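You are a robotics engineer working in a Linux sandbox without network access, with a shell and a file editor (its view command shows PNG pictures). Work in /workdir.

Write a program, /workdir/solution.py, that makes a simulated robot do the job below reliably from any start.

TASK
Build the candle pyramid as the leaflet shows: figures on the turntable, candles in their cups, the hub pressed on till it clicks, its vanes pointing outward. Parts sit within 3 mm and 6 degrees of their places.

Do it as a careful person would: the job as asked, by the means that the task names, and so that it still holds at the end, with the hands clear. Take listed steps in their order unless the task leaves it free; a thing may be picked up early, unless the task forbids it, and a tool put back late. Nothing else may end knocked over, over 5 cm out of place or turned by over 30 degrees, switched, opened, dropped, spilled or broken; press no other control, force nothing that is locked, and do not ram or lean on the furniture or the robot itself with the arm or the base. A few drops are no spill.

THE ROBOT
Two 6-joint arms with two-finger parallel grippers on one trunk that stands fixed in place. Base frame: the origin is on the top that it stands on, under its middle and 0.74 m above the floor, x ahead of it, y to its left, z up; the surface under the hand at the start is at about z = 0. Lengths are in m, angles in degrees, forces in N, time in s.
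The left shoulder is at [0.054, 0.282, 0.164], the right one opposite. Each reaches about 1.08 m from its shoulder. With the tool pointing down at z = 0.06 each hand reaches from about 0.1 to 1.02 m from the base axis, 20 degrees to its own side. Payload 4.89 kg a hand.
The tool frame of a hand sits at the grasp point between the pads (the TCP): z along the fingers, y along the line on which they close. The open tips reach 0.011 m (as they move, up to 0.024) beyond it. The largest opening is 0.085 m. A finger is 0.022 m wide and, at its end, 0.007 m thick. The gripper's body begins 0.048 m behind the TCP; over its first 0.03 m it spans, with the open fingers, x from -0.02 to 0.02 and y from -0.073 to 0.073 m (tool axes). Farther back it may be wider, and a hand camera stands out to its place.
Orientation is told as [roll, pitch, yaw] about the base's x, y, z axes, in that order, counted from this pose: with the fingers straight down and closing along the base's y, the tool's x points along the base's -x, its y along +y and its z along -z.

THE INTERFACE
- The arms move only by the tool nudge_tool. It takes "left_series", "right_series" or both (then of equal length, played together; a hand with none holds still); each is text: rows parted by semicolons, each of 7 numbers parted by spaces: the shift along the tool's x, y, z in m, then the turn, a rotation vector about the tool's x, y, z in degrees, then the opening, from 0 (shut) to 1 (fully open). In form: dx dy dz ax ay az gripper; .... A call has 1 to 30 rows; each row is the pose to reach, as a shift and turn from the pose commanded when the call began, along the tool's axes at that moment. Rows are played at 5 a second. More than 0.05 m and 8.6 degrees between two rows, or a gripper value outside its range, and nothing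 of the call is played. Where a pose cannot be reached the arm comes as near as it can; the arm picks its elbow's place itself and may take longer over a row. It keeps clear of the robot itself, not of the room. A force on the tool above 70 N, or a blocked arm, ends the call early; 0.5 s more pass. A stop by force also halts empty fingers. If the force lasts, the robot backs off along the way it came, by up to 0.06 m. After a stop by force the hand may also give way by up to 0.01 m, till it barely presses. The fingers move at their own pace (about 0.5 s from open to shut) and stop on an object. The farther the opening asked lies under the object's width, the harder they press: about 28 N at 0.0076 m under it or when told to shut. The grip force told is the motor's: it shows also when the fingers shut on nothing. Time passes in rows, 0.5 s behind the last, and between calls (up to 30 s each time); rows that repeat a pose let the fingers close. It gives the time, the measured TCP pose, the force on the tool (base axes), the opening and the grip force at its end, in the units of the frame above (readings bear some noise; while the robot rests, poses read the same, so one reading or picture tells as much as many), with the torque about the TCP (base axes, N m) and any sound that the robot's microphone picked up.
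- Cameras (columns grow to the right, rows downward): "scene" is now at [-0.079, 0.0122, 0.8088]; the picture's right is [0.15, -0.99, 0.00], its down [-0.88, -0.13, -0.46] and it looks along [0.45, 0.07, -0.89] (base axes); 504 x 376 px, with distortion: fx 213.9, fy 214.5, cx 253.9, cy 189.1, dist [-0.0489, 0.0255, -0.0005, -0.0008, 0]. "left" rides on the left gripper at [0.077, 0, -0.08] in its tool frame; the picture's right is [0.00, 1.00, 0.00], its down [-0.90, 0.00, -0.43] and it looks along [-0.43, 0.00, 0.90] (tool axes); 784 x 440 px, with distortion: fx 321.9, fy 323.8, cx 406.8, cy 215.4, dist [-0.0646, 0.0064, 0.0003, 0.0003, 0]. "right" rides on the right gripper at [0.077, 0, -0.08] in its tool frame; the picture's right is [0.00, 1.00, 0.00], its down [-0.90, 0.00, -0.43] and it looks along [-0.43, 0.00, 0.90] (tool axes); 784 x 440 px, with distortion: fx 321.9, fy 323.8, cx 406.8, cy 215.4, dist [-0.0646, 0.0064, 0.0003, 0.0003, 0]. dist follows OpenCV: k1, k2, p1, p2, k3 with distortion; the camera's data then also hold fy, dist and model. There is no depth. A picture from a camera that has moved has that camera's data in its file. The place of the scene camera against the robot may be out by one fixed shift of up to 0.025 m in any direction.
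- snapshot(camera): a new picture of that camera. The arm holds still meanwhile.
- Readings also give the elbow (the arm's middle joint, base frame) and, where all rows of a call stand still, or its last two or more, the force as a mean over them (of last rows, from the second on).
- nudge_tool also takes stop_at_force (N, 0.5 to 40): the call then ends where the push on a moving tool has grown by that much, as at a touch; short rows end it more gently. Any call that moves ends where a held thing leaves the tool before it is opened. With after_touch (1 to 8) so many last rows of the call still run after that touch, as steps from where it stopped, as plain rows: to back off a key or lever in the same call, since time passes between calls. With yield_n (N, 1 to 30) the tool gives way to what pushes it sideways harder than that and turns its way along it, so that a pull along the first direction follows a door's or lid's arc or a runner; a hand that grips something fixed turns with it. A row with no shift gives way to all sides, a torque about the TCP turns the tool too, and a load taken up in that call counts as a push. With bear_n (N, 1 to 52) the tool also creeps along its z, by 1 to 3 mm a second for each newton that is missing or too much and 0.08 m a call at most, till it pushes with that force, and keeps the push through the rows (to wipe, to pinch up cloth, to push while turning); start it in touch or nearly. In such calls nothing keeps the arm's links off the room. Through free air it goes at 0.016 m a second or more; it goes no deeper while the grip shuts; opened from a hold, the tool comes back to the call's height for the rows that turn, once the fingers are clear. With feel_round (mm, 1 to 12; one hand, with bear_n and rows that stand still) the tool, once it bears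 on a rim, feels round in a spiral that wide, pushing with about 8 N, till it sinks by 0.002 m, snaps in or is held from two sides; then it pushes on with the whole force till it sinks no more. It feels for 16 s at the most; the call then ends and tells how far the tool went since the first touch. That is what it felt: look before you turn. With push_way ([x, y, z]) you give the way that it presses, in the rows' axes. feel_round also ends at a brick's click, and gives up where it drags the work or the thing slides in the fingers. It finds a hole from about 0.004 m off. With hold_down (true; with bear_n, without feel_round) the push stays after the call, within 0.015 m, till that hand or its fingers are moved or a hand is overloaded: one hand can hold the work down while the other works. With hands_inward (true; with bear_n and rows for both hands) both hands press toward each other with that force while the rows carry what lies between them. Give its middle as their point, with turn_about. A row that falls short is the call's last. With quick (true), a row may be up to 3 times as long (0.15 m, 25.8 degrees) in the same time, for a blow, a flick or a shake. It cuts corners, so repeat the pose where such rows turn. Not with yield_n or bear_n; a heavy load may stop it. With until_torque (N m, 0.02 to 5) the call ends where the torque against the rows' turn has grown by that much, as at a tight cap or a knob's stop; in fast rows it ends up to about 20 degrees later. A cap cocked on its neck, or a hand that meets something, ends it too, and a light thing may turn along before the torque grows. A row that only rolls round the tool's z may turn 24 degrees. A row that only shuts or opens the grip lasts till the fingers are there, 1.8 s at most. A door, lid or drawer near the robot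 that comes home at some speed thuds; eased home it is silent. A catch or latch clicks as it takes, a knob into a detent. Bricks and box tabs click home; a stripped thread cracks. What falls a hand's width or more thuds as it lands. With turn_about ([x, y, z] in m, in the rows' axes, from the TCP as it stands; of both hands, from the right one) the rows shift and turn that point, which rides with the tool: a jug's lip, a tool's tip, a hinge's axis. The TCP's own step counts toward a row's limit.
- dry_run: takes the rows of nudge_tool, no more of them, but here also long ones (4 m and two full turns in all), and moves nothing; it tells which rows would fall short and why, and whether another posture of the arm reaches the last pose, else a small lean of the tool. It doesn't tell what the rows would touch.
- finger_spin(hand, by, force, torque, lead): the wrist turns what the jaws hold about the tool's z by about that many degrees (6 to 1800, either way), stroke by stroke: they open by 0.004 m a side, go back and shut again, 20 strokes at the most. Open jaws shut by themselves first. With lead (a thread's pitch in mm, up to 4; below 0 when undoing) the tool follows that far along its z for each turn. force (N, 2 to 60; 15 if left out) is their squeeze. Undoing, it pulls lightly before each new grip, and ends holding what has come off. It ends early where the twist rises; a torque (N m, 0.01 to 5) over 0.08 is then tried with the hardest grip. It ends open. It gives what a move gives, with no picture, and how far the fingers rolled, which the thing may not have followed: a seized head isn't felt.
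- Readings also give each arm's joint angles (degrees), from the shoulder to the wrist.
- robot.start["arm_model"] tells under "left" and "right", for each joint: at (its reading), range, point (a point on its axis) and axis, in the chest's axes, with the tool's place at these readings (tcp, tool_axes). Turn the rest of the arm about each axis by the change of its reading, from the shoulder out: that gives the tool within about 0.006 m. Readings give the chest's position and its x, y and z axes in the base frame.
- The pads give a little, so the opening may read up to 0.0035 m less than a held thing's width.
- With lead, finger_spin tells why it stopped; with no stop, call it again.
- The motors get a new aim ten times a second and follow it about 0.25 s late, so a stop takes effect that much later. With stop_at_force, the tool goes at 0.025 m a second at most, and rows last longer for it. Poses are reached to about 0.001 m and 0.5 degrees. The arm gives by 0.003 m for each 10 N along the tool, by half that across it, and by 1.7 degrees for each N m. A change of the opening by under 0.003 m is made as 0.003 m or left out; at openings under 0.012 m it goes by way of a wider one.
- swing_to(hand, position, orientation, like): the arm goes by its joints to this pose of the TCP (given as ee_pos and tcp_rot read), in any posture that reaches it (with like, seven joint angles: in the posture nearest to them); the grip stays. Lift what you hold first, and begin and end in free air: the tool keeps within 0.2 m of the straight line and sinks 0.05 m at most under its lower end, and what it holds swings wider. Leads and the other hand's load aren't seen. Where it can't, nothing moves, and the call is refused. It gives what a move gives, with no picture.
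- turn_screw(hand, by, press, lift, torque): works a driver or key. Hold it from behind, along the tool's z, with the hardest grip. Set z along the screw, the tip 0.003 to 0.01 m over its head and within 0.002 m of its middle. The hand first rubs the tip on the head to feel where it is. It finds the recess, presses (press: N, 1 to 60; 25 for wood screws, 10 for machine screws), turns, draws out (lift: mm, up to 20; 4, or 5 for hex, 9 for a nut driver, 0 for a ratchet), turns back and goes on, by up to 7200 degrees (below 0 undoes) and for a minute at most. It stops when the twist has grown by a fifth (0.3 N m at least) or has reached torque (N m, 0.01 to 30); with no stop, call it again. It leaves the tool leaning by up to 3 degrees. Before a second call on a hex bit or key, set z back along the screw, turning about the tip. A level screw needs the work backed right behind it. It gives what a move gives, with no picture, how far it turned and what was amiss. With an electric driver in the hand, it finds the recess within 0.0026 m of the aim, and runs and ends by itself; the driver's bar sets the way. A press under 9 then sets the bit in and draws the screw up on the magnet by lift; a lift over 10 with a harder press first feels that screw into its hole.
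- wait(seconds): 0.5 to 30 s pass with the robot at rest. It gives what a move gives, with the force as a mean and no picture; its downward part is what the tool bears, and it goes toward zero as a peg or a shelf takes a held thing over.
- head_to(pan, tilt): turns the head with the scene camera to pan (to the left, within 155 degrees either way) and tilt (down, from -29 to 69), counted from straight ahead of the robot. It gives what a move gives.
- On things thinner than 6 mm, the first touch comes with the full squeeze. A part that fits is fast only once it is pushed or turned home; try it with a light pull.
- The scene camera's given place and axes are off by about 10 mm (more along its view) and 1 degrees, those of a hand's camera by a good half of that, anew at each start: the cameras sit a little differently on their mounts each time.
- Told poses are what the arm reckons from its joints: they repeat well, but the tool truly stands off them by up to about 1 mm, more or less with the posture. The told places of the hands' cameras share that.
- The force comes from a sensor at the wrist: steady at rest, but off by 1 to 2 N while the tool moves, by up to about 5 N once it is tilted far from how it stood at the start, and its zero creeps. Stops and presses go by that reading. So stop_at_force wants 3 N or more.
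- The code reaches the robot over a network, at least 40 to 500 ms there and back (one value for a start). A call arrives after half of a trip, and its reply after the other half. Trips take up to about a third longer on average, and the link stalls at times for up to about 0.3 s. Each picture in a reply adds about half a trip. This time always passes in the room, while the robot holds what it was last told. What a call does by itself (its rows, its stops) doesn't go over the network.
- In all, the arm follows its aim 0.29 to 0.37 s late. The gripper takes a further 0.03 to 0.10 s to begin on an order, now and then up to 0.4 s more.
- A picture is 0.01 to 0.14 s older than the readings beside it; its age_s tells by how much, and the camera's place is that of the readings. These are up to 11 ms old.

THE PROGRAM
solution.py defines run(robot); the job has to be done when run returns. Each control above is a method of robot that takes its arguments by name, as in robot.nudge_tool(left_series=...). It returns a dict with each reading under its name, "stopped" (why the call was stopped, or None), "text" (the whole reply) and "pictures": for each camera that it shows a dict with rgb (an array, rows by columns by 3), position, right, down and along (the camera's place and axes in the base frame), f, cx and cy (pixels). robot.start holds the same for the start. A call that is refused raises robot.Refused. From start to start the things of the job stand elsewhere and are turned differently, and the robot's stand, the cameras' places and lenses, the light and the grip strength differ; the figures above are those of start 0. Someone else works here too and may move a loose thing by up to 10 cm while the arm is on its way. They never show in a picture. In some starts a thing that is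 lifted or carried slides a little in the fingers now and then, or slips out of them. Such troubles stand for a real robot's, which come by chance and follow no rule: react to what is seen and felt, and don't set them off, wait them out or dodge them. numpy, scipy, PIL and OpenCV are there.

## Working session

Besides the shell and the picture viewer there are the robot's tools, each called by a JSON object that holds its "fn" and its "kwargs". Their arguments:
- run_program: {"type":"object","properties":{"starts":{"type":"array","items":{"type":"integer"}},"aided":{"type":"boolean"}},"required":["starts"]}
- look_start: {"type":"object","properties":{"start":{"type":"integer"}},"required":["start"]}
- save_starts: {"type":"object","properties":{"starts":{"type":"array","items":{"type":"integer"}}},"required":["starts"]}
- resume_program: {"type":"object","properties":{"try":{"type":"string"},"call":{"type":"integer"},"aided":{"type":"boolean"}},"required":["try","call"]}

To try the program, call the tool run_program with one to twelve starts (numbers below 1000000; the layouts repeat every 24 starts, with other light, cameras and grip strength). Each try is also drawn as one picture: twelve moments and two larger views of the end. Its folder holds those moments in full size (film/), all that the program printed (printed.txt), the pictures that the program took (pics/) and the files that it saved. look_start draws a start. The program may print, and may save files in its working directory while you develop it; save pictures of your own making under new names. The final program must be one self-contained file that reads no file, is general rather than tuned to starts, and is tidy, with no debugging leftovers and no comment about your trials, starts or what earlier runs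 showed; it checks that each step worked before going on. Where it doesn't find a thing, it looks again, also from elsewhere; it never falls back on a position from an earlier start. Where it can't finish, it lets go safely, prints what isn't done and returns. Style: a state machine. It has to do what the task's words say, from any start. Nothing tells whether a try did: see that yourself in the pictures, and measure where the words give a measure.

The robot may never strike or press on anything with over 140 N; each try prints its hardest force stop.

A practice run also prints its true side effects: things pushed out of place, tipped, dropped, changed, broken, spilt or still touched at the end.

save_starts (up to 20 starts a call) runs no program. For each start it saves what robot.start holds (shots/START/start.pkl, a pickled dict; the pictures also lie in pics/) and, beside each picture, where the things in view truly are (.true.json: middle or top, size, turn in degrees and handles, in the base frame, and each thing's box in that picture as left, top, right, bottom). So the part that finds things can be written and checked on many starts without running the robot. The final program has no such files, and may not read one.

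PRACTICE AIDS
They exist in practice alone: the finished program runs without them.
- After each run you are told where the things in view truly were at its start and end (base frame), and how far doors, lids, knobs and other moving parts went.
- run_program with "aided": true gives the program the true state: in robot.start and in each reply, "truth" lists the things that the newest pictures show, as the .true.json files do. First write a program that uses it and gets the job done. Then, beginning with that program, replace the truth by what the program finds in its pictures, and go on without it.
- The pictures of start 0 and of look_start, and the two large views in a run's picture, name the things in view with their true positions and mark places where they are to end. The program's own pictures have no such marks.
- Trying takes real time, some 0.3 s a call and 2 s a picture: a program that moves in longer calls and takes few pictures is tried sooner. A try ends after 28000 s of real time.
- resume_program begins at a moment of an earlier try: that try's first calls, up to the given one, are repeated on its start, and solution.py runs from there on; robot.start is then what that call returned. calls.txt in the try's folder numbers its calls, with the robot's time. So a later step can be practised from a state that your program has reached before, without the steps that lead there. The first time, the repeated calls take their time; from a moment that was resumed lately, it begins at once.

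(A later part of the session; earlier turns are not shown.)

View /workdir/runs/040_start199/film.png

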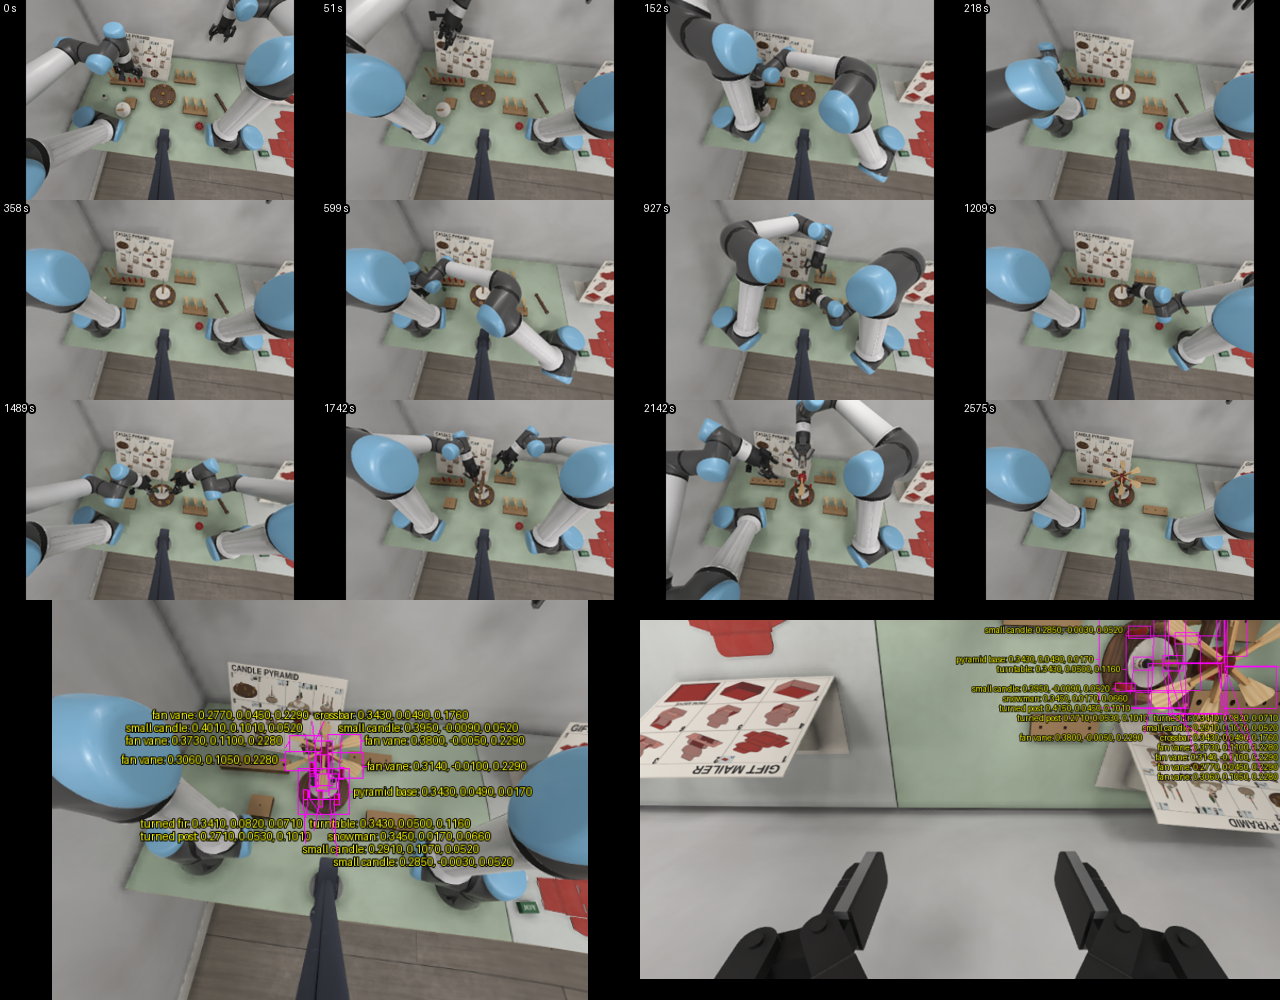

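```bash
cd /workdir && cat runs/040_start199/printed.txt; cat src/j_job.py
```

```text
GRIP: the snowman does not come away
The snowman has slipped out.
GRIP: the snowman does not come away
The snowman has slipped out.
BACK_OUT: the snowman does not go in
BACK_OUT: the snowman does not go in
BACK_OUT: the snowman does not go in
CHECK: the snowman does not sit right
CHECK: the snowman does not sit right
The pyramid is built.
# ---------------------------------------------------------------- the job

MOST_SETBACKS, MOST_USES = 12, 3
TOUCH, NUDGE, HARDEST = 4, 10, 40
OVER_RIM, SEATED, POST_TENON = 0.003, 0.0015, 0.016
FEELERS = np.array([(0, 0), (0, 0), (0, 0.8), (0, -0.8), (0.8, 0), (-0.8, 0)]) * MM


class State(enum.Enum):
    SURVEY = enum.auto()
    CHOOSE = enum.auto()
    SEEK = enum.auto()
    STUDY = enum.auto()
    APPROACH = enum.auto()
    SWEEP = enum.auto()
    GRIP = enum.auto()
    CARRY = enum.auto()
    LINE_UP = enum.auto()
    ENTER = enum.auto()
    BACK_OUT = enum.auto()
    THREAD = enum.auto()
    INSERT = enum.auto()
    RELEASE = enum.auto()
    PRESS = enum.auto()
    CHECK = enum.auto()
    RECOVER = enum.auto()
    INSPECT = enum.auto()
    SET_DOWN = enum.auto()
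    FINISH = enum.auto()
    DONE = enum.auto()


class Job:
    """The state machine. Each state has the method of its name, which returns the next state."""

    def __init__(self, robot):
        self.cell, self.steps = Cell(robot), leaflet_steps()
        self.state = State.SURVEY
        self.step = self.part = self.grasp = self.origin = self.rim = self.entry = None
        self.last_seen = np.r_[SURE_TABLE.mean(0), 0.0]
        self.misses, self.front_known = 0, True
        self.setbacks = collections.Counter()

    def advance(self):
        """Runs one state. Whatever goes wrong in it counts as a setback, so that the job always ends safely."""
        try:
            self.state = getattr(self, self.state.name.lower())()
        except Exception as setback:
            print(f"{self.state.name}: {setback}")
            self.setbacks[self.step] += 1
            if self.state is State.FINISH:
                self.state = State.DONE
            elif self.setbacks[self.step] < MOST_SETBACKS:
                self.state = State.RECOVER
            else:
                self.state = State.FINISH if self.state is State.SET_DOWN else State.SET_DOWN

    @property
    def arm(self):
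        return self.grasp.arm

    @property
    def holding(self):
        return any(self.cell.load(arm) for arm in self.cell.arms)

    @property
    def clicked(self):
        return "snap" in self.arm.heard or "click" in self.arm.heard

    def survey(self):
        self.cell.survey()
        return State.CHOOSE

    def choose(self):
        self.step = next((step for step in self.steps if not step.part), None)
        if not self.step:
            return State.INSPECT
        return State.SEEK if self.cell.missing(PARTS) else State.STUDY

    def seek(self):
        self.cell.seek(PARTS, self.last_seen * [1, 1, 0])
        return State.STUDY if self.cell.loose(self.step.kind) else State.FINISH

    def study(self):
        """The snowman is to look outward, and his face shows only from nearby."""
        self.part = self.cell.loose(self.step.kind)[0]
        self.last_seen = self.part.middle
        self.front_known = self.part.kind is not SNOWMAN or self.cell.study_face(self.part)
        return State.APPROACH

    def approach(self):
        cell = self.cell
        cell.park_both()
        for self.part in self.most_urgent_first():
            whim = self.setbacks[self.step] // 2
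            direct = self.step.grasps(cell.rooms(self.part), self.part, self.step.seats(cell), whim)
            ways = [direct] * self.front_known + [self.step.detours(cell, self.part, whim)]
            for self.grasp in (grasp for some in ways for grasp in itertools.islice(some, 10)):
                tool = self.part.pose @ self.grasp.pick
                self.arm.open_to(self.grasp.opening)
                goals = shifted(tool, self.grasp.way, STANDOFF)
                if cell.travel(self.arm, goals, BARE, lambda goal: raised(tool, 0.0, LIFT)):
                    return State.GRIP
            if not is_in_holder(self.part):
                return State.SWEEP
        raise Setback(f"there is no way to take the {self.step.kind.name}")

    def sweep(self):
        """Pushes a part out of a place that is too narrow for the open fingers."""
        for arm, start, end in itertools.islice(sweeps(self.cell, self.part), 20):
            arm.open_to(0.0)
            if self.cell.travel(arm, raised(start, STANDOFF), BARE):
                if arm.slide(start, pace=0.003, force=TOUCH):
                    arm.slide(end, pace=0.002, force=TOUCH)
                    arm.slide(start)
                arm.slide(*raised(arm.aim, STANDOFF))
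                self.lose_sight()
                raise Setback(f"the {self.part.kind.name} had to be pushed into the open")
        raise Setback(f"the {self.part.kind.name} is out of reach")

    def grip(self):
        cell, arm, part = self.cell, self.arm, self.part
        for ahead in ((STANDOFF, 0.0), (0.0,)):
            shots = [cell.look(arm)]
            settle(part, shots, cell.things, looseness(part) * [1.3, 1.3, 0.1, 0.3, 0.3, 1.7], (8, 5, 3, 1.5))
            if agreement(part, shots, cell.things, trust=1.5) < 0.8 * part.kind.convincing:
                self.lose_sight()
                raise Setback(f"the {part.kind.name} is not where it was")
            if not arm.slide(*shifted(part.pose @ self.grasp.pick, self.grasp.way, *ahead)):
                self.lose_sight()
                raise Setback("the fingers met something")
        arm.open_to(0.0)
        if not 0.6 * self.grasp.width < arm.width < self.grasp.width + 0.004:
            self.lose_sight()
            raise Setback(f"the fingers shut to {arm.width / MM:.1f} mm")
        self.origin, arm.heard = part.pose, ""
        part.host, part.local = arm, inverse(self.grasp.tool)
        if not arm.slide(*raised(arm.aim, LIFT)):
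            raise Setback(f"the {part.kind.name} does not come away")
        return State.CARRY if self.grasp.stopover is None else State.SET_DOWN

    def carry(self):
        cell, arm, step = self.cell, self.arm, self.step
        self.grasp.uses += 1
        cell.park(cell.other(arm))
        room, height = cell.room(arm), step.depth + HOVER
        tools = self.tool_for(step.seats(cell))
        costs = [step.placing_cost(room, tool, self.grasp.width) for tool in tools]
        goals = [raised(tools[index], height)[0] for index in np.argsort(costs) if costs[index] < np.inf]
        if not cell.travel(arm, goals, BARE, lambda goal: raised(goal, -height)):
            raise Setback("there is no way to the seat")
        poses = step.working_poses(*raised(arm.pose, -height)) + self.pressing_poses(step.seat(cell))[:bool(step.push)]
        if not cell.watch(arm, self.part, step.seat(cell), poses):
            raise Setback("there is no place to watch from")
        self.misses, self.rim = 0, step.depth
        return State.LINE_UP

    def line_up(self):
        """Brings the part to just over the rim. The last bit is made by a tilt, which the arm does more finely."""
        arm, tilts = self.arm, self.part.kind is not CROSSBAR
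        for near in np.linspace(0.8 if tilts else 0.45, 1.3, 7) * MM:
            self.measure(may_have_slid=True)
            goal = self.over_seat(self.rim) @ shift(*FEELERS[self.misses], OVER_RIM)
            miss = difference(self.part.pose, goal)
            if length(miss[:2]) < near and abs(miss[2]) < 1.5 * MM and length(miss[3:]) < near * (40 if tilts else 20):
                lever = self.part.pose[:3, 3] - arm.pose[:3, 3]
                tilt = np.cross(lever, miss[:3] * [1, 1, 0]) / (lever @ lever) * tilts
                self.entry = motion(np.r_[0, 0, 0, tilt], arm.aim[:3, 3]) @ arm.aim
                return State.ENTER
            if not arm.slide(*raised(self.tool_for(goal), max(0.0, -miss[2]), 0.0), force=TOUCH):
                break
        raise Setback(f"the {self.part.kind.name} does not line up")

    def enter(self):
        """Lowers the part past the rim. A crossbar that is caught at one end tips in the fingers unfelt."""
        if not self.arm.slide(*raised(self.entry, 0.0, -2 * OVER_RIM), pace=MM, force=TOUCH):
            return State.BACK_OUT
        if self.part.kind is not CROSSBAR:
            return State.INSERT
        if self.rim > POST_TENON:
            return State.THREAD
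        self.measure()
        return State.INSERT if angle_between(self.part.pose[:3, 2], UP) < 1.5 else State.BACK_OUT

    def back_out(self):
        self.arm.slide(self.entry)
        self.misses += 1
        if self.misses == len(FEELERS):
            raise Setback(f"the {self.part.kind.name} does not go in")
        return State.LINE_UP

    def thread(self):
        """Slides the crossbar down the axle to just over the posts."""
        if not self.arm.slide(self.tool_for(self.over_seat(POST_TENON + OVER_RIM)), pace=2 * MM, force=TOUCH):
            return State.BACK_OUT
        self.misses, self.rim = 0, POST_TENON
        return State.LINE_UP

    def insert(self):
        arm, slack = self.arm, SEATED * (2 if self.step.push else 1)
        arm.slide(self.tool_for(self.over_seat(-0.003)), pace=MM, force=TOUCH)
        if self.height() > slack:
            arm.slide(*raised(arm.aim, -self.height() - 0.005), pace=MM, force=NUDGE)
        self.measure()
        return State.RELEASE if self.height() < slack else State.BACK_OUT

    def release(self):
        self.let_go()
        return State.PRESS if self.step.push else State.CHECK

    def press(self):
        """Presses on the middle of the part with the tips of the shut fingers, until it clicks."""
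        arm = self.arm
        self.measure()
        arm.open_to(0.0)
        tools = self.pressing_poses(self.part.pose)
        if not self.step.is_seated(self.cell, self.part) or not self.cell.travel(arm, tools, BARE):
            raise Setback(f"the {self.part.kind.name} cannot be pressed as it sits")
        above = arm.aim
        for force in (self.step.push, HARDEST):
            arm.slide(*raised(above, -0.012 - force * 0.4 * MM), pace=MM, force=force)
            arm.slide(above, force=HARDEST)
            if self.clicked:
                arm.slide(*raised(above, 0.04))
                return State.CHECK
        raise Setback(f"the {self.part.kind.name} does not click")

    def check(self):
        self.measure()
        if self.part.kind is SNOWMAN:
            self.cell.study_face(self.part)
        if not self.step.is_seated(self.cell, self.part):
            raise Setback(f"the {self.part.kind.name} does not sit right")
        self.step.complete(self.cell, self.part)
        return State.CHOOSE

    def recover(self):
        """A part that slips out over its seat is supposed to be there until the next look."""
        cell = self.cell
        if self.holding:
            self.arm.open_to(0.0)
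            if self.arm.width < 0.003:
                print(f"The {self.part.kind.name} has slipped out.")
                self.lose_sight()
                if length((self.over_seat(0.0) - self.part.pose)[:2, 3]) < 0.02:
                    cell.things.append(Thing(self.part.kind, self.over_seat(SEATED)))
        for arm in cell.arms:
            cell.withdraw(arm)
        return State.SURVEY if cell.floor else State.INSPECT

    def inspect(self):
        """Looks over all that is built, and opens the steps again whose parts are not in their places."""
        cell = self.cell
        cell.review()
        for step in self.steps:
            if step.part and not (step.part in cell.things and step.is_seated(cell, step.part)):
                print(f"The {step.kind.name} is no longer in its place.")
                step.part.attach(None)
                step.part = None
        if self.step and not self.step.part and self.part in cell.loose(self.step.kind) and cell.all(self.step.host):
            if self.clicked if self.step.push else self.step.is_seated(cell, self.part):
                self.step.complete(cell, self.part)
        due = next((step for step in self.steps if not step.part), None)
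        if self.holding:
            usable = due is self.step and self.grasp.stopover is None and self.grasp.uses < MOST_USES
            return State.CARRY if usable else State.SET_DOWN
        return State.CHOOSE if due else State.FINISH

    def set_down(self):
        """Lays a held part down at its stopover or where it was taken from, or else on a free spot."""
        cell = self.cell
        if self.holding:
            arm, pose = self.arm, self.origin if self.grasp.stopover is None else self.grasp.stopover
            poses = [pose] + [shift(*spot - pose[:2, 3]) @ pose for spot in cell.free_spots(self.part)]
            cell.withdraw(arm)
            cell.park(cell.other(arm))
            cell.travel(arm, (goal for each in poses for goal in raised(self.tool_for(each), 0.04, 0.1)), BARE)
            lowest = raised(arm.aim, (self.tool_for(pose) - arm.aim)[2, 3] - MM)[0]
            if arm.slide(*raised(lowest, 2 * DROP), force=TOUCH):
                arm.slide(lowest, pace=MM, force=TOUCH)
            self.let_go()
            self.lose_sight()
            self.setbacks[self.step] += 1
        return State.CHOOSE if self.setbacks[self.step] < MOST_SETBACKS else State.FINISH

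    def finish(self):
        left = [step.kind.name for step in self.steps if not step.part]
        print(f"Not in place: {', '.join(left)}." if left else "The pyramid is built.")
        for arm in self.cell.arms:
            self.cell.withdraw(arm)
        self.cell.park_both()
        return State.DONE

    # What the states share.

    def most_urgent_first(self):
        """The parts that suit the step: first any that is in the way, then the hardest to take as the last of them."""
        parts = self.cell.loose(self.step.kind)
        *sooner, last = [step for step in self.steps if step.kind is self.step.kind and not step.part]
        later = copy.copy(self.cell)
        later.things = [thing for thing in later.things if thing not in parts]
        later.things += [Thing(step.kind, step.seat(later)) for step in sooner]
        if sooner:
            parts.sort(key=lambda part: last.ease(later.rooms(), part, last.seats(later)))
        return sorted(parts, key=self.cell.is_over_base, reverse=True)

    def measure(self, may_have_slid=False):
        """Fits the part and all that is built to a picture from each hand."""
        cell, part = self.cell, self.part
        shots = [cell.look(arm) for arm in cell.arms]
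        for gone in cell.track(shots, [part]):
            raise Setback(f"the {gone.kind.name} is not where it was")
        if may_have_slid:
            find_slid(part, self.arm.pose, shots, cell.things)
        if agreement(part, shots, cell.things) < 0.6 * part.kind.convincing:
            raise Setback(f"the {part.kind.name} is not where it should be")

    def let_go(self):
        self.part.attach(None)
        self.arm.open_to(self.arm.width + RELEASE_SPARE)
        self.cell.back_off(self.arm)

    def lose_sight(self):
        self.last_seen = self.part.middle
        self.cell.forget(self.part)

    def tool_for(self, pose):
        return pose @ inverse(self.part.local)

    def pressing_poses(self, pose):
        place = point(pose, self.part.kind.corners.max(0) * UP) + (finger_tip(0) + 10) * MM * UP
        return [tool_pose(place, heading(self.arm.pose) + yaw) for yaw in (180, 135, 225, 0)]

    def height(self):
        return (self.part.pose - self.step.seat(self.cell))[2, 3]

    def over_seat(self, height):
        return self.step.seat_for(self.cell, self.part) @ shift(z=height)


def run(robot):
    job = Job(robot)
    while job.state is not State.DONE:
        job.advance()
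```

```bash
cd /workdir && for s in 173 174 179 182 183 185 186 187 188 190 191 199; do echo -n "$s: "; ls runs/040_start$s/pics | grep png | tail -4 | tr '\n' ' '; echo; done; cat dv.py | head -60; cat src/h_steps.py
```

```text
173: 983_right.png 984_left.png 992_right.png 995_right.png 
174: 734_right.png 737_right.png 742_left.png 745_left.png 
179: 685_right.png 688_right.png 693_left.png 696_left.png 
182: 675_right.png 678_right.png 683_left.png 686_left.png 
183: 691_right.png 694_right.png 699_left.png 702_left.png 
185: 703_right.png 706_right.png 711_left.png 714_left.png 
186: 764_right.png 767_right.png 772_left.png 775_left.png 
187: 687_right.png 690_right.png 695_left.png 698_left.png 
188: 690_right.png 693_right.png 698_left.png 701_left.png 
190: 689_right.png 692_right.png 697_left.png 700_left.png 
191: 760_right.png 763_right.png 769_left.png 772_left.png 
199: 980_right.png 981_left.png 989_right.png 991_right.png 
import pickle,glob,time,sys
from lib import *
import lib
np.set_printoptions(suppress=True,precision=4,linewidth=200)
def mount0(side):
    x=np.load('/workdir/cal0.npy'); m=x[:6] if side=='left' else x[6:12]
    return motion(m,np.zeros(3))
def raw(f):
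    d=pickle.load(open(f,'rb')); side=list(d['pictures'])[0]; return d,side,d['pictures'][side]
_T={}
def ld(f,mount=None,table=None):
    d,side,p=raw(f)
    if mount is None: mount=mount0(side)
    if table is None:
        if side not in _T: _T[side]=table_tint(raw(sorted(glob.glob(f'/workdir/runs/005_start0/base_{side}*.pkl'))[0])[2]['rgb'])
        table=_T[side]
    s=Shot(p,mount,table,[]); s.rgb=p['rgb']; s.d=d; s.side=side; return s
def save(im,f='/workdir/v/m.png'): cv2.imwrite(f,np.ascontiguousarray(im[...,::-1]))
def hs(l):
    h=max(i.shape[0] for i in l); return np.hstack([np.pad(i,((0,h-i.shape[0]),(0,4),(0,0))) for i in l])
def vs(l):
    h=max(i.shape[1] for i in l); return np.vstack([np.pad(i,((0,4),(0,h-i.shape[1]),(0,0))) for i in l])
def overlay(shot,things,others=(),scale=3,box=None,pad=15,found=True,size=None):
    E=[Edges(shot,t,others,2) for t in things]
    P=[shot.project(apply(e.thing.pose,e.points)) for e in E]
    A=np.concatenate(P+[np.zeros((0,2))])
    if box is None: box=[*np.maximum(A.min(0)-pad,0).astype(int),*np.minimum(A.max(0)+pad,shot.size).astype(int)] if len(A) else [0,0,*shot.size]
    if size: scale=min(size[0]/(box[2]-box[0]),size[1]/(box[3]-box[1]))
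    rgb=getattr(shot,'rgb',None)
    if rgb is None: rgb=shot.image.clip(0,255).astype(np.uint8)
    im=cv2.resize(rgb[box[1]:box[3],box[0]:box[2]],None,fx=scale,fy=scale,interpolation=cv2.INTER_CUBIC)
    f=lambda p:tuple(int(round(v)) for v in (p-box[:2]+0.5)*scale-0.5)
    for e,p in zip(E,P):
        for a,b,w,g in zip(p,e.found,e.weights,e.agreement):
            cv2.circle(im,f(a),1 if scale>2 else 0,(0,255,255) if g>0.5 else (255,0,255),-1)
    return np.ascontiguousarray(im[::-1,::-1])
def pp(T):
    return f"[{T[0,3]*1e3:.1f} {T[1,3]*1e3:.1f} {T[2,3]*1e3:.1f}] yaw {heading(T):.1f} tilt {angle_between(T[:3,2],UP):.1f}"
def ortho(s,o,ax,ay,w,h,res,step=0.01):
    X,Y=np.meshgrid(np.arange(-w,w,res),np.arange(h[1],h[0],-res))
    uv=s.project(np.array(o)+X[...,None]*np.array(ax)+Y[...,None]*np.array(ay))
    im=sample(s.rgb,uv).copy(); ov=im.copy()
    for k in np.arange(-int(w/step),int(w/step)+1):
        u=int(round((k*step+w)/res)); cv2.line(ov,(u,0),(u,9999),(0,255,255),1); cv2.putText(im,str(int(round(k*step*1000))),(u+1,10),0,0.33,(255,255,0))
    for k in np.arange(int(h[0]/step),int(h[1]/step)+1):
        v=int(round((h[1]-k*step)/res)); cv2.line(ov,(0,v),(9999,v),(0,255,255),1); cv2.putText(im,str(int(round(k*step*1000))),(1,v-1),0,0.33,(255,255,0))
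    return cv2.addWeighted(im,0.85,ov,0.15,0)
import harness
def LJ(f): return harness.load(glob.glob(f)[0],vars(lib))
def LS(f):
    d=LJ(f); s=Shot(d['picture'],d['mount'],d['table'],d['hands']); s.rgb=d['picture']['rgb']; s.job=d['job']; s.side=d['side']; s.truth=d['truth']; return s
def byname(job): 
    for t in job.cell.things: print(t.kind.name,pp(t.pose))
def survey_shots(run):
    job=LJ(f'runs/{run}*/job_*CHOOSE.pkl') if 0 else harness.load(sorted(glob.glob(f'runs/{run}/job_*CHOOSE.pkl'))[0],vars(lib))
    n=sorted(glob.glob(f'runs/{run}/job_*CHOOSE.pkl'))[0].split('_')[-2]
    S=[LS(f) for f in sorted(glob.glob(f'runs/{run}/shot_*.pkl')) if f[-8:-4]<=n]
    for s in S: s.pose=s.told@job.cell.arms[s.side=='left'].mount
    return job,S
def pairs(run):
# ---------------------------------------------------------------- the steps of the leaflet

# A way to grip a part: the point between the pads, the width there and how far the finger tips pass it
# (millimetres), the best lean of the tool against the part, and the tool's turn about the part's x (degrees).
Grip = collections.namedtuple("Grip", "at width depth lean roll", defaults=[0])
GRIPS = {
    TURNTABLE: [Grip((0, 0, 172), 6, 10, -15), Grip((0, 0, 95), 14, 10, -45)],
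    SNOWMAN: [Grip((0, 0, 11), 25, 5, -30), Grip((0, 0, 31), 18, 8, -30)],
    FIR: [Grip((0, 0, 14.5), 28.6, 6, -30), Grip((0, 0, 28), 22.6, 6, -30)],
    POST: [Grip((0, 0, 149), 16, 18, -15), Grip((0, 0, 85), 15.6, 4, -45)],
    CROSSBAR: [Grip((0, 0, 9), 25.4, 6, 0), Grip((30, 0, 9), 18, 6, 0), Grip((0, 0, 6), 12, 6, 0, 90)],
    CANDLE: [Grip((0, 0, 50), 13.6, 14, -30), Grip((0, 0, 33), 13.6, 4, -45)],
    HUB: [Grip((0, 0, 16), 52, 8, -15)],
    VANE: [Grip((18, 0, 18), 8, 4, 0), Grip((8, 0, 19), 8, 4, 0), Grip((18, 0, 18), 12, 4, 0, 90)],
}
# The roll and pitch in which a part is let go so that it falls the right way up, or nearer to that.
RIGHTING = {VANE: [(-34, 25), (-15, 60), (-15, 80), (180, 0)], HUB: [(0, 0), (0, 55), (0, 90)],
            CROSSBAR: [(0, 0), (45, 0)], SNOWMAN: [(0, 0), (0, 98)], FIR: [(0, 102)], TURNTABLE: [(0, 106.5)],
            POST: [(0, 90)], CANDLE: [(0, 90)]}
LEANS = spread(180, 7.5)[1:]
MOST_TILT, MOST_SLOPE, MOST_RIGHTING, ROUGH_RIGHTING = 70, 15, 36, 55
PAD_GAP, DROP, SWEEP = 0.0025, 0.012, 0.045


def grip_spins(kind):
    return np.array(spins({VANE: 1, CROSSBAR: 2}.get(kind, 24)))


def is_steep(tools):
    return angle_between(tools[:, :3, 2], -UP) < MOST_TILT


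@functools.cache
def holds(kind):
    """(awkwardness, grip, tool pose in the part's frame) wherever the pads alone touch the part."""
    result = []
    for (rank, grip), lean, back in itertools.product(enumerate(GRIPS[kind]), LEANS, range(1 + (kind is VANE))):
        tool = shift(*np.array(grip.at) * MM) @ turn("x", grip.roll) @ tool_pose((0, 0, 0), 180 * back, lean)
        tool = tool @ shift(z=(grip.depth - finger_tip(grip.width)) * MM)
        skin = apply(inverse(tool), kind.skin)
        if all(solid.distance(skin).min() > (TIGHT if body is PALM else 0.0)
               for body in hand_kinds(round(grip.width) + 4) for solid in body.solids):
            result.append((1.5 * rank + abs(lean - grip.lean) / 25 + 0.6 * back, grip, tool))
    return result


class Grasp:
    """A way to take a part, and how awkward it is.

    pick and tool are the tool's poses in the part's frame before and after the pads shut. end is the
    pose that it brings the part to, and stopover where it lays the part down, if not on its seat.
    """

    def __init__(self, arm, tool, grip, cost, roughly=False):
        self.arm, self.tool, self.width, self.cost = arm, tool, grip.width * MM, cost
        self.centre = (finger_tip(grip.width) - grip.depth) * MM * UP
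        self.most_righting = (ROUGH_RIGHTING if roughly else MOST_RIGHTING) - 24 * bool(grip.roll)
        self.pick = self.way = self.opening = self.end = self.stopover = None
        self.uses = 0

    def suit_ground(self, room, part):
        """Keeps the pads off what the part lies on: they take it less deep, and roll a vane up as they shut."""
        pose = part.pose @ self.tool
        slope = 90 - angle_between(pose[:3, 1], UP)
        most_slope = np.interp(point(pose, self.centre)[2], (0.007, 0.014), (0, MOST_SLOPE))
        righting = (slope - np.clip(slope, -most_slope, most_slope)) * (part.kind is VANE)
        roll = np.radians(righting) * unit(np.cross(UP, pose[:3, 1]))
        pose = motion(np.r_[0, 0, 0, roll], point(pose, self.centre) - 0.006 * UP) @ pose
        widths = self.width, self.width + min(PICK_SPARES)
        pads = np.concatenate([hand_kinds(round(width / MM))[0].corners for width in widths])
        upward = unit(pose[2, :3] * [1, 0, 1])
        rise = max(0.0, PAD_GAP - room.heights(apply(pose, pads)).min()) / (upward @ pose[2, :3])
        self.tool, self.pick = (each @ shift(*upward * rise) for each in (self.tool, inverse(part.pose) @ pose))
        self.cost += rise / 0.005 + (abs(slope) + max(0.0, angle_between(pose[:3, 2], -UP) - 45)) / 15
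        return abs(righting) < self.most_righting and np.max((self.centre - pads) @ upward) - rise > MM

    def plan_way_in(self, room, part):
        """Chooses the side from which the hand comes, and how wide open it is. Tells whether there is any."""
        pose, skin, least = part.pose @ self.pick, apply(part.pose, part.kind.skin), np.inf
        for (narrow, spare), (aslant, way) in itertools.product(enumerate(PICK_SPARES), enumerate((-pose[:3, 2], UP))):
            cost = 0.8 * narrow + 0.3 * aslant
            if cost < least:
                cost += room.strain(shifted(pose, way, 0.0, 0.03, STANDOFF) + raised(pose, LIFT), self.width + spare)
            pads = Thing(hand_kinds(round((self.width + spare) / MM) - 4)[0], pose)
            if cost < least and not hidden(skin - STANDOFF * way, skin, [pads]).any():
                least, self.way, self.opening = cost, way, self.width + spare
        self.cost += least + abs(room.linkage.joints(pose[None])[0][0, 5]) / 20
        return least < np.inf


class Step:
    """A kind of part, the kind that takes it, its seat there and how deep it goes in (millimetres).

    push is the force that it needs, and sag the angle by which it hangs in its seat.
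    """

    def __init__(self, kind, host, place, depth, angle=0, push=0, sag=0):
        self.kind, self.host, self.depth, self.push = kind, host, depth * MM, push
        self.local = turn("z", angle) @ shift(*np.array(place) * MM)
        self.rest = self.local @ turn("y", sag)
        self.part = None

    def seat(self, cell):
        return cell.all(self.host)[0].pose @ self.local

    def seats(self, cell):
        return self.seat(cell) @ np.array(spins(self.kind.turns or 24))

    def seat_for(self, cell, part):
        return nearest_alike(self.kind, self.seat(cell), part.pose)

    def is_seated(self, cell, part):
        miss = difference(self.seat_for(cell, part), part.pose)
        return length(miss[:3]) < 0.0025 and np.degrees(length(miss[3:5 if self.kind in SPINNING else 6])) < 5.5

    def complete(self, cell, part):
        part.attach(cell.all(self.host)[0])
        self.part, part.rest = part, self.rest

    def working_poses(self, tool):
        return backed_off(tool, 0.0, 0.03, STANDOFF) + raised(tool, self.depth + HOVER)

    def placing_cost(self, room, tool, width):
        """Leaning toward the watching arm, or turning the own camera to its line, costs extra."""
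        sideways = 0.4 * abs(tool[1, 0]) + max(0.0, -tool[1, 2] * room.linkage.mirror[1])
        return room.strain(self.working_poses(tool), width + RELEASE_SPARE) + sideways

    def grasps(self, rooms, part, seats, whim=0, roughly=False):
        """Ways to take a part so that it can be put on one of the seats, the easiest first, give or take a whim."""
        @functools.cache
        def placing(arm, width, *tool):
            return self.placing_cost(rooms[arm], np.reshape(tool, (4, 4)), width)

        options = [(cost + whim * DICE.random() + (part.pose[1, 3] * arm.linkage.mirror[1] > 0), arm, grip, tool)
                   for arm in rooms for cost, grip, tool in holds(part.kind)]
        found = []
        for cost, arm, grip, tool in sorted(options, key=lambda option: option[0]):
            while found and found[0].cost < cost:
                yield found.pop(0)
            tools = grip_spins(part.kind) @ tool
            for grasp in (Grasp(arm, each, grip, cost, roughly) for each in tools[is_steep(part.pose @ tools)]):
                ends = seats[is_steep(seats @ grasp.tool)]
                if len(ends) and grasp.suit_ground(rooms[arm], part):
                    costs = [placing(arm, grasp.width, *np.round(end @ grasp.tool, 6).flat) for end in ends]
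                    grasp.end = ends[np.argmin(costs)]
                    grasp.cost += min(costs) + whim * DICE.random()
                    if grasp.cost < np.inf and grasp.plan_way_in(rooms[arm], part):
                        bisect.insort(found, grasp, key=lambda each: each.cost)
        yield from found

    def ease(self, rooms, part, seats):
        return -next((grasp.cost for grasp in self.grasps(rooms, part, seats)), np.inf)

    def detours(self, cell, part, whim):
        """Grasps that lay the part down where it is easier to see and to take."""
        rooms, kind, seats = cell.rooms(part), part.kind, self.seats(cell)
        if not any(self.grasps(rooms, part, np.array(raised(part.pose, 0.02, 0.15, 0.3)), roughly=True)):
            return
        x, y, z = part.pose[2, :3]
        as_it_lies = np.degrees([np.arctan2(y, z), np.arctan2(-x, np.hypot(y, z))])
        for angles in [*RIGHTING[kind], as_it_lies]:
            rest = kind.resting(*angles, 0)
            centred = turn("z", DICE.uniform(0, 360)) @ shift(*-point(rest, kind.middle)[:2]) @ rest
            stopovers = [shift(*spot) @ spin @ centred for spot in cell.free_spots(part) for spin in spins(8)]
            for stopover in sorted(stopovers, key=lambda pose: -self.ease(rooms, Thing(kind, pose), seats)):
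                ends = shift(z=DROP) @ stopover @ grip_spins(kind)
                for grasp in itertools.islice(self.grasps(rooms, part, ends, whim, roughly=True), 2):
                    grasp.stopover = shift(z=-DROP) @ grasp.end
                    yield grasp


def sweeps(cell, part):
    """Ways to push a wedged part into the open with the shut fingers: the arm, its pose beside the part, the way."""
    rooms, skin, pads = cell.rooms(part), apply(part.pose, part.kind.skin), hand_kinds(0)[0]
    taken = cKDTree(np.concatenate([room.beads[:, :3] for room in rooms.values()]))
    ways = [way for way in unit(circle(1, 0)) if cell.is_on_table(part.middle + 3 * SWEEP * way)]
    ways.sort(key=lambda way: -np.prod([taken.query(skin + way * far)[0].min() for far in np.linspace(0, SWEEP, 7)]))
    places = sorted(thinned(skin[np.argsort(-skin[:, 2])], 0.015), key=lambda place: length(place - part.middle))
    for way, pitch, place, yaw in itertools.product(ways[:8], (0, -25, 25, -50), places, DICE.permutation(12) * 30):
        tool = tool_pose((0, 0, 0), yaw, pitch) @ shift(z=-finger_tip(0) * MM)
        for depth in (0.02, 0.007):
            lowest = max(PAD_GAP, place[2] - depth) - apply(tool, pads.corners)[:, 2].min()
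            far = shift(*(place - 0.2 * way)[:2], lowest) @ tool
            grazing, firm = (min(solid.crossing(apply(inverse(far), skin + lift * UP), -way[None] @ far[:3, :3]).min()
                                 for solid in pads.solids) for lift in (PAD_GAP, -2 * PAD_GAP))
            if firm < min(0.2, grazing + 0.01):
                poses = shifted(far, way, *np.linspace(grazing - 0.005, firm + SWEEP, 4))
                for arm, room in rooms.items():
                    if room.strain(poses + raised(poses[0], STANDOFF), 0.0) < np.inf:
                        yield arm, poses[0], poses[-1]


def leaflet_steps():
    return ([Step(TURNTABLE, BASE, (0, 0, 16), 18)]
            + [Step(kind, TURNTABLE, (33, 0, 27.5), 10.5, angle) for kind, angle in ((SNOWMAN, -90), (FIR, 90))]
            + [Step(POST, BASE, (*socket, 16), 16) for socket in SOCKETS]
            + [Step(CROSSBAR, BASE, (0, 0, 170), 46)]
            + [Step(CANDLE, BASE, (*cup, 16), 13) for cup in CUPS]
            + [Step(HUB, TURNTABLE, (0, 0, 188.5), 11.5, push=30)]
            + [Step(VANE, HUB, (17.5, 0, 12.6), 12, angle, sag=4) for angle in (0, 180, 60, 240, 120, 300)])
```

```bash
cd /workdir && cat > fin.py <<'E'
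import cv2,glob,json,numpy as np,sys,os
run=sys.argv[1]
starts=sys.argv[2:]
tiles=[]
for s in starts:
    fs=sorted(glob.glob(f'runs/{run}_start{s}/pics/*.png'),key=lambda f:int(os.path.basename(f).split('_')[0]))
    row=[]
    for f in fs[-4:-1:2]:
        im=cv2.imread(f); im=im[::-1,::-1].copy()
        im=im[20:420,170:600].copy()
        cv2.putText(im,s+' '+os.path.basename(f),(4,16),0,0.5,(0,255,255))
        row.append(im)
    tiles.append(np.hstack(row))
rows=[np.hstack(tiles[i:i+2]) for i in range(0,len(tiles),2)]
cv2.imwrite('v/m.png',np.vstack(rows))
E
python fin.py 040 173 174 179 182 183 185; cp v/m.png v/a.png;  python fin.py 040 186 187 188 190 191 199; cp v/m.png v/b.png
```

```text
(no output)
```

View /workdir/v/a.png

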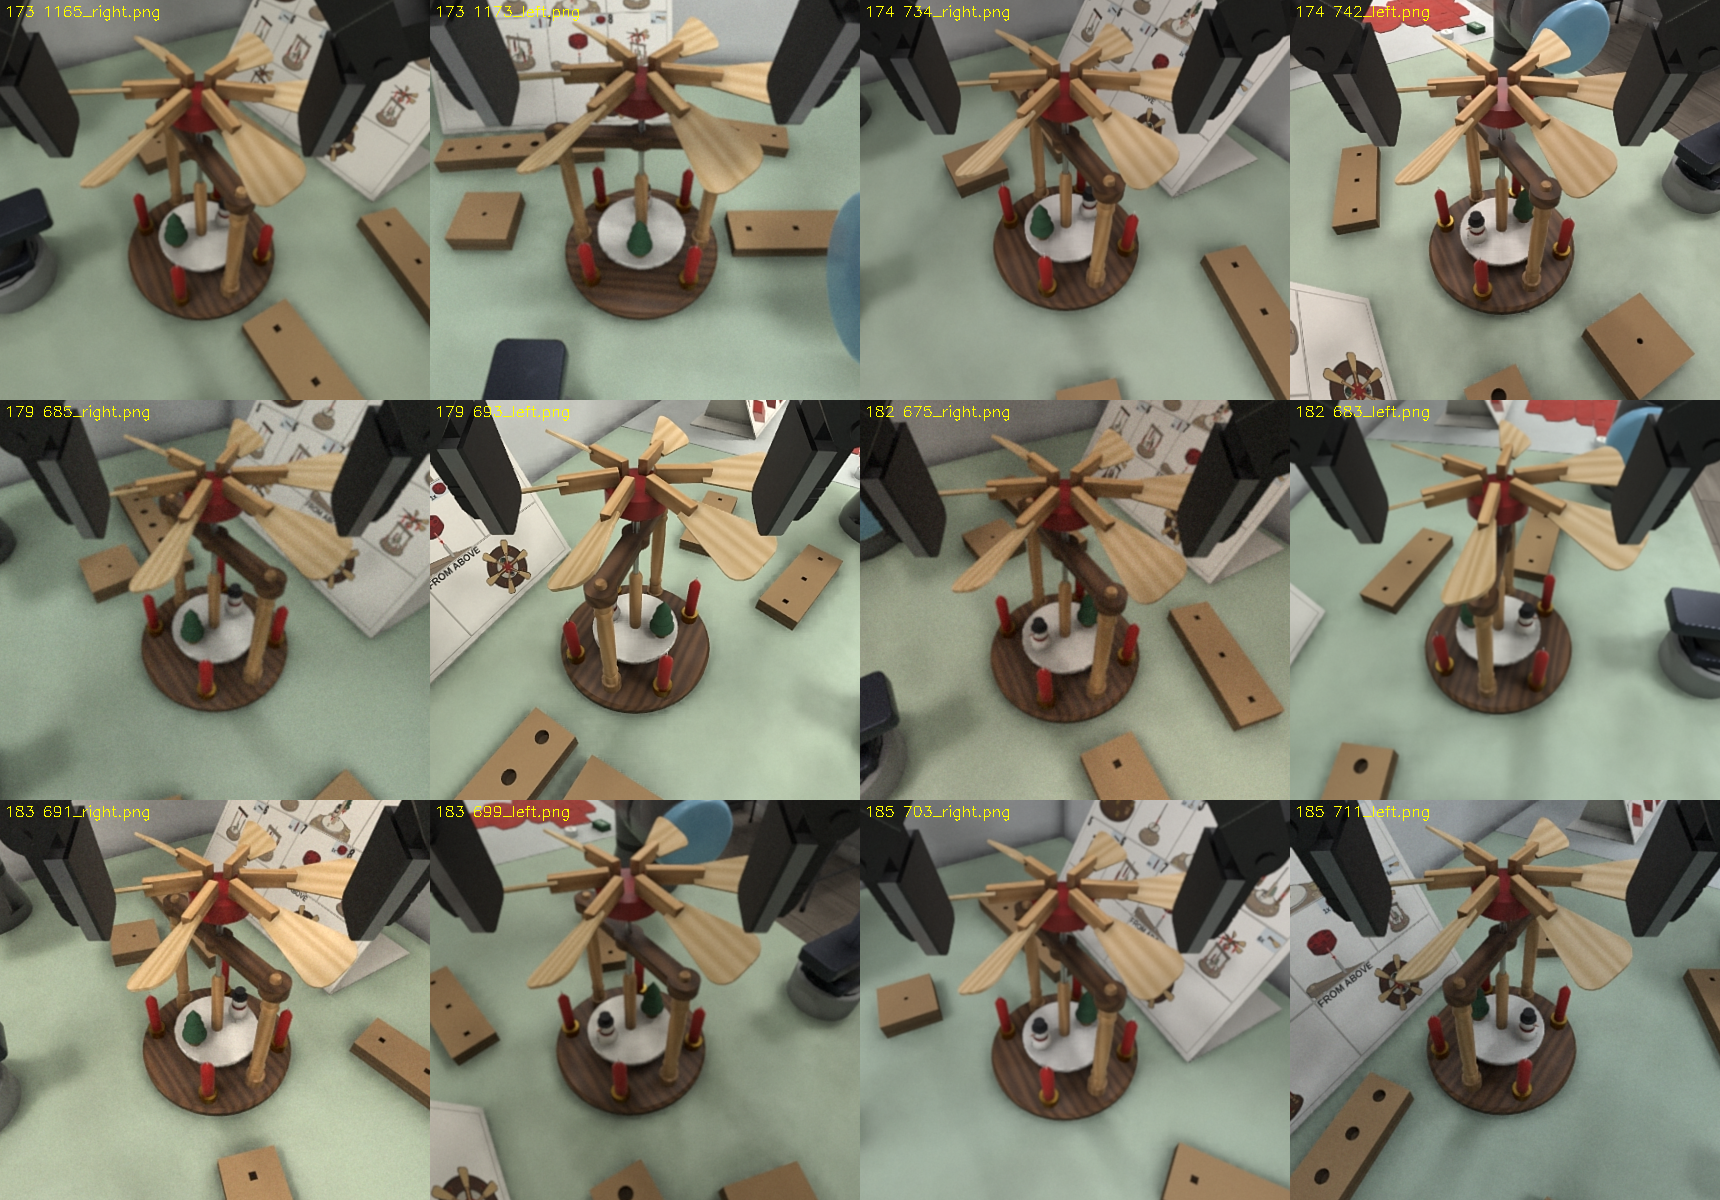

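View /workdir/v/b.png

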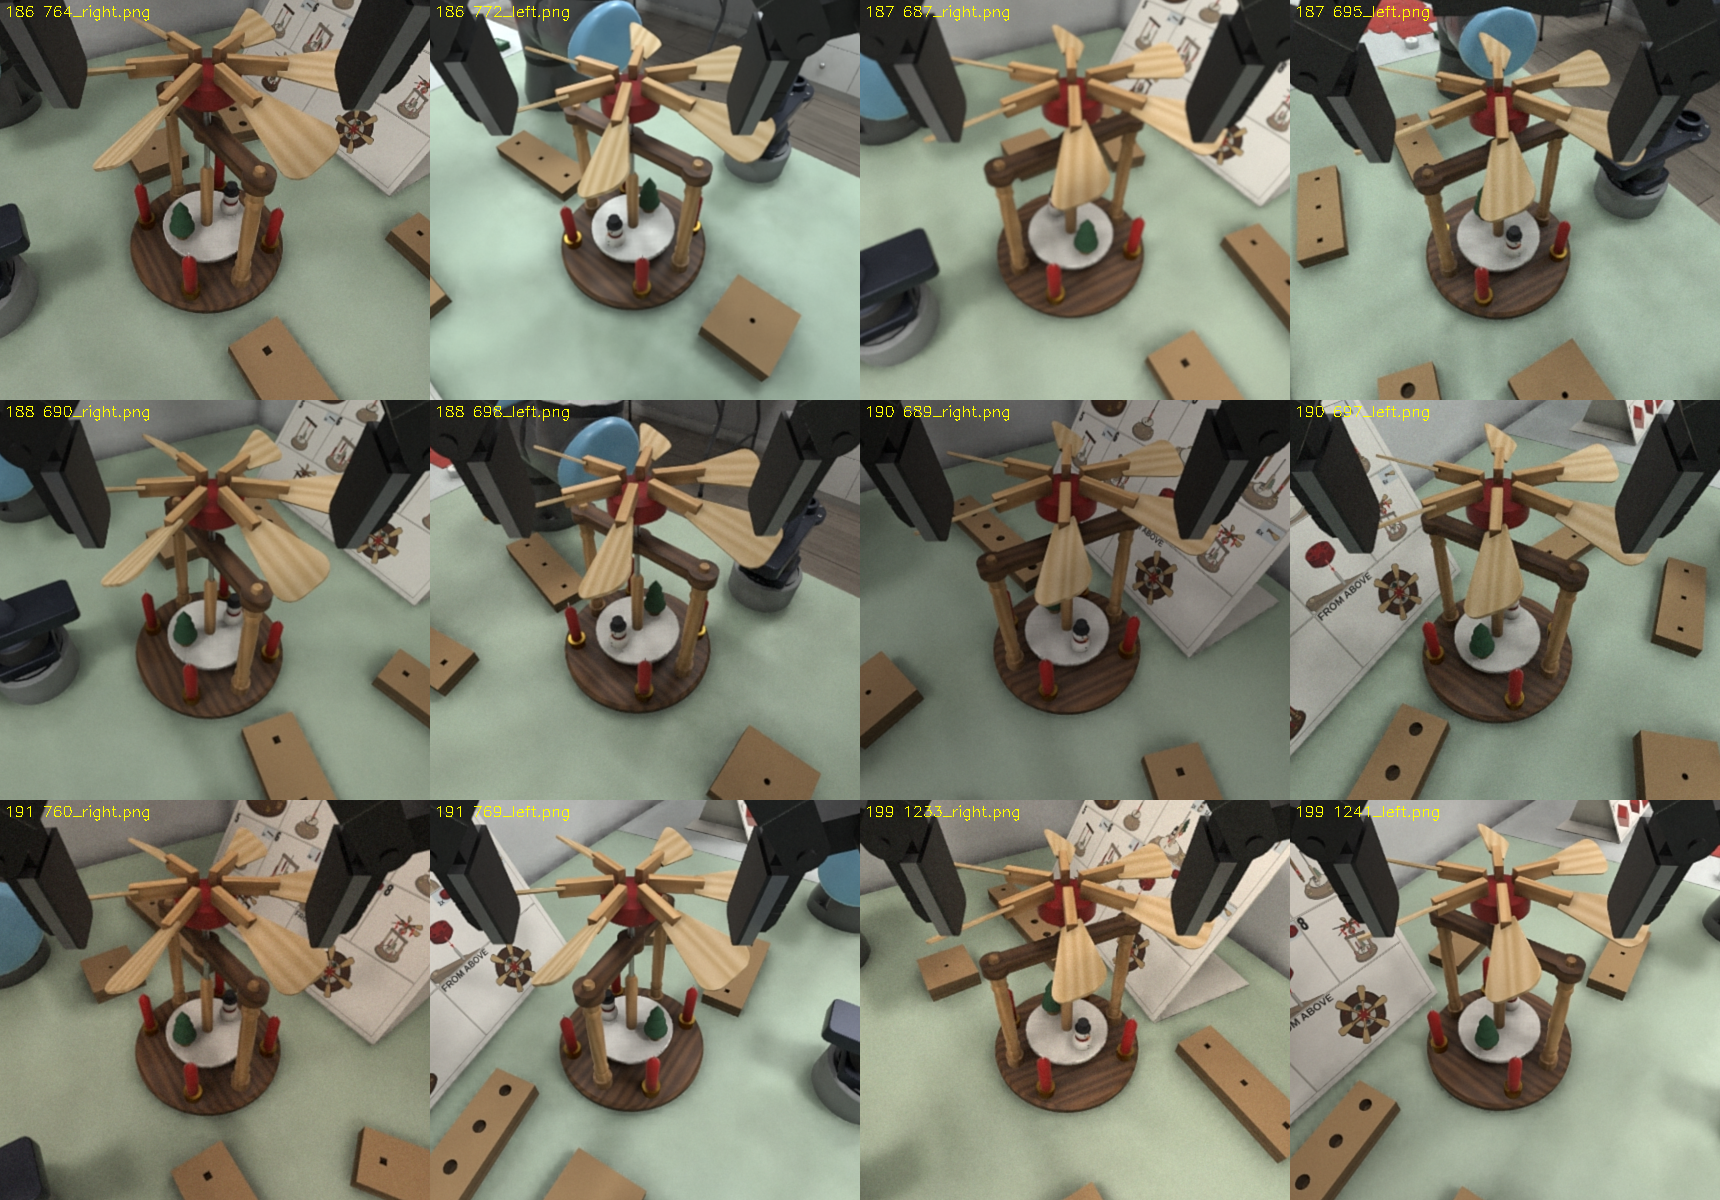

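```bash
cd /workdir && sed -n 1,6p runs/040_start199/calls.txt | cut -c1-220; grep -n -i -E "stop|force|left the|slip" runs/040_start199/calls.txt | cut -c1-200 | head -40; wc -l runs/040_start199/calls.txt
```

```text
1 1.6 s nudge_tool
2 3.4 s nudge_tool
3 3.6 s dry_run
4 6.6 s nudge_tool
5 6.9 s dry_run
6 10.1 s nudge_tool
1181 runs/040_start199/calls.txt
```

```bash
cd /workdir && cat > sheet.py <<'E'
import cv2,glob,json,numpy as np,sys,os
run,a,b=sys.argv[1],int(sys.argv[2]),int(sys.argv[3])
sc=float(sys.argv[4]) if len(sys.argv)>4 else 0.45
fs=sorted(glob.glob(f'runs/{run}/pics/*.png'),key=lambda f:int(os.path.basename(f).split('_')[0]))
fs=[f for f in fs if a<=int(os.path.basename(f).split('_')[0])<=b]
tiles=[]
for f in fs:
    im=cv2.imread(f)[::-1,::-1]
    im=cv2.resize(im,(int(784*sc),int(440*sc)),interpolation=cv2.INTER_AREA)
    cv2.putText(im,os.path.basename(f),(4,16),0,0.5,(0,255,255))
    tiles.append(im)
n=int(1800/(784*sc))
while len(tiles)%n: tiles.append(tiles[0]*0)
cv2.imwrite('v/m.png',np.vstack([np.hstack(tiles[i:i+n]) for i in range(0,len(tiles),n)]))
print(len(fs))
E
python sheet.py 040_start199 85 260 0.38
```

```text
38
```

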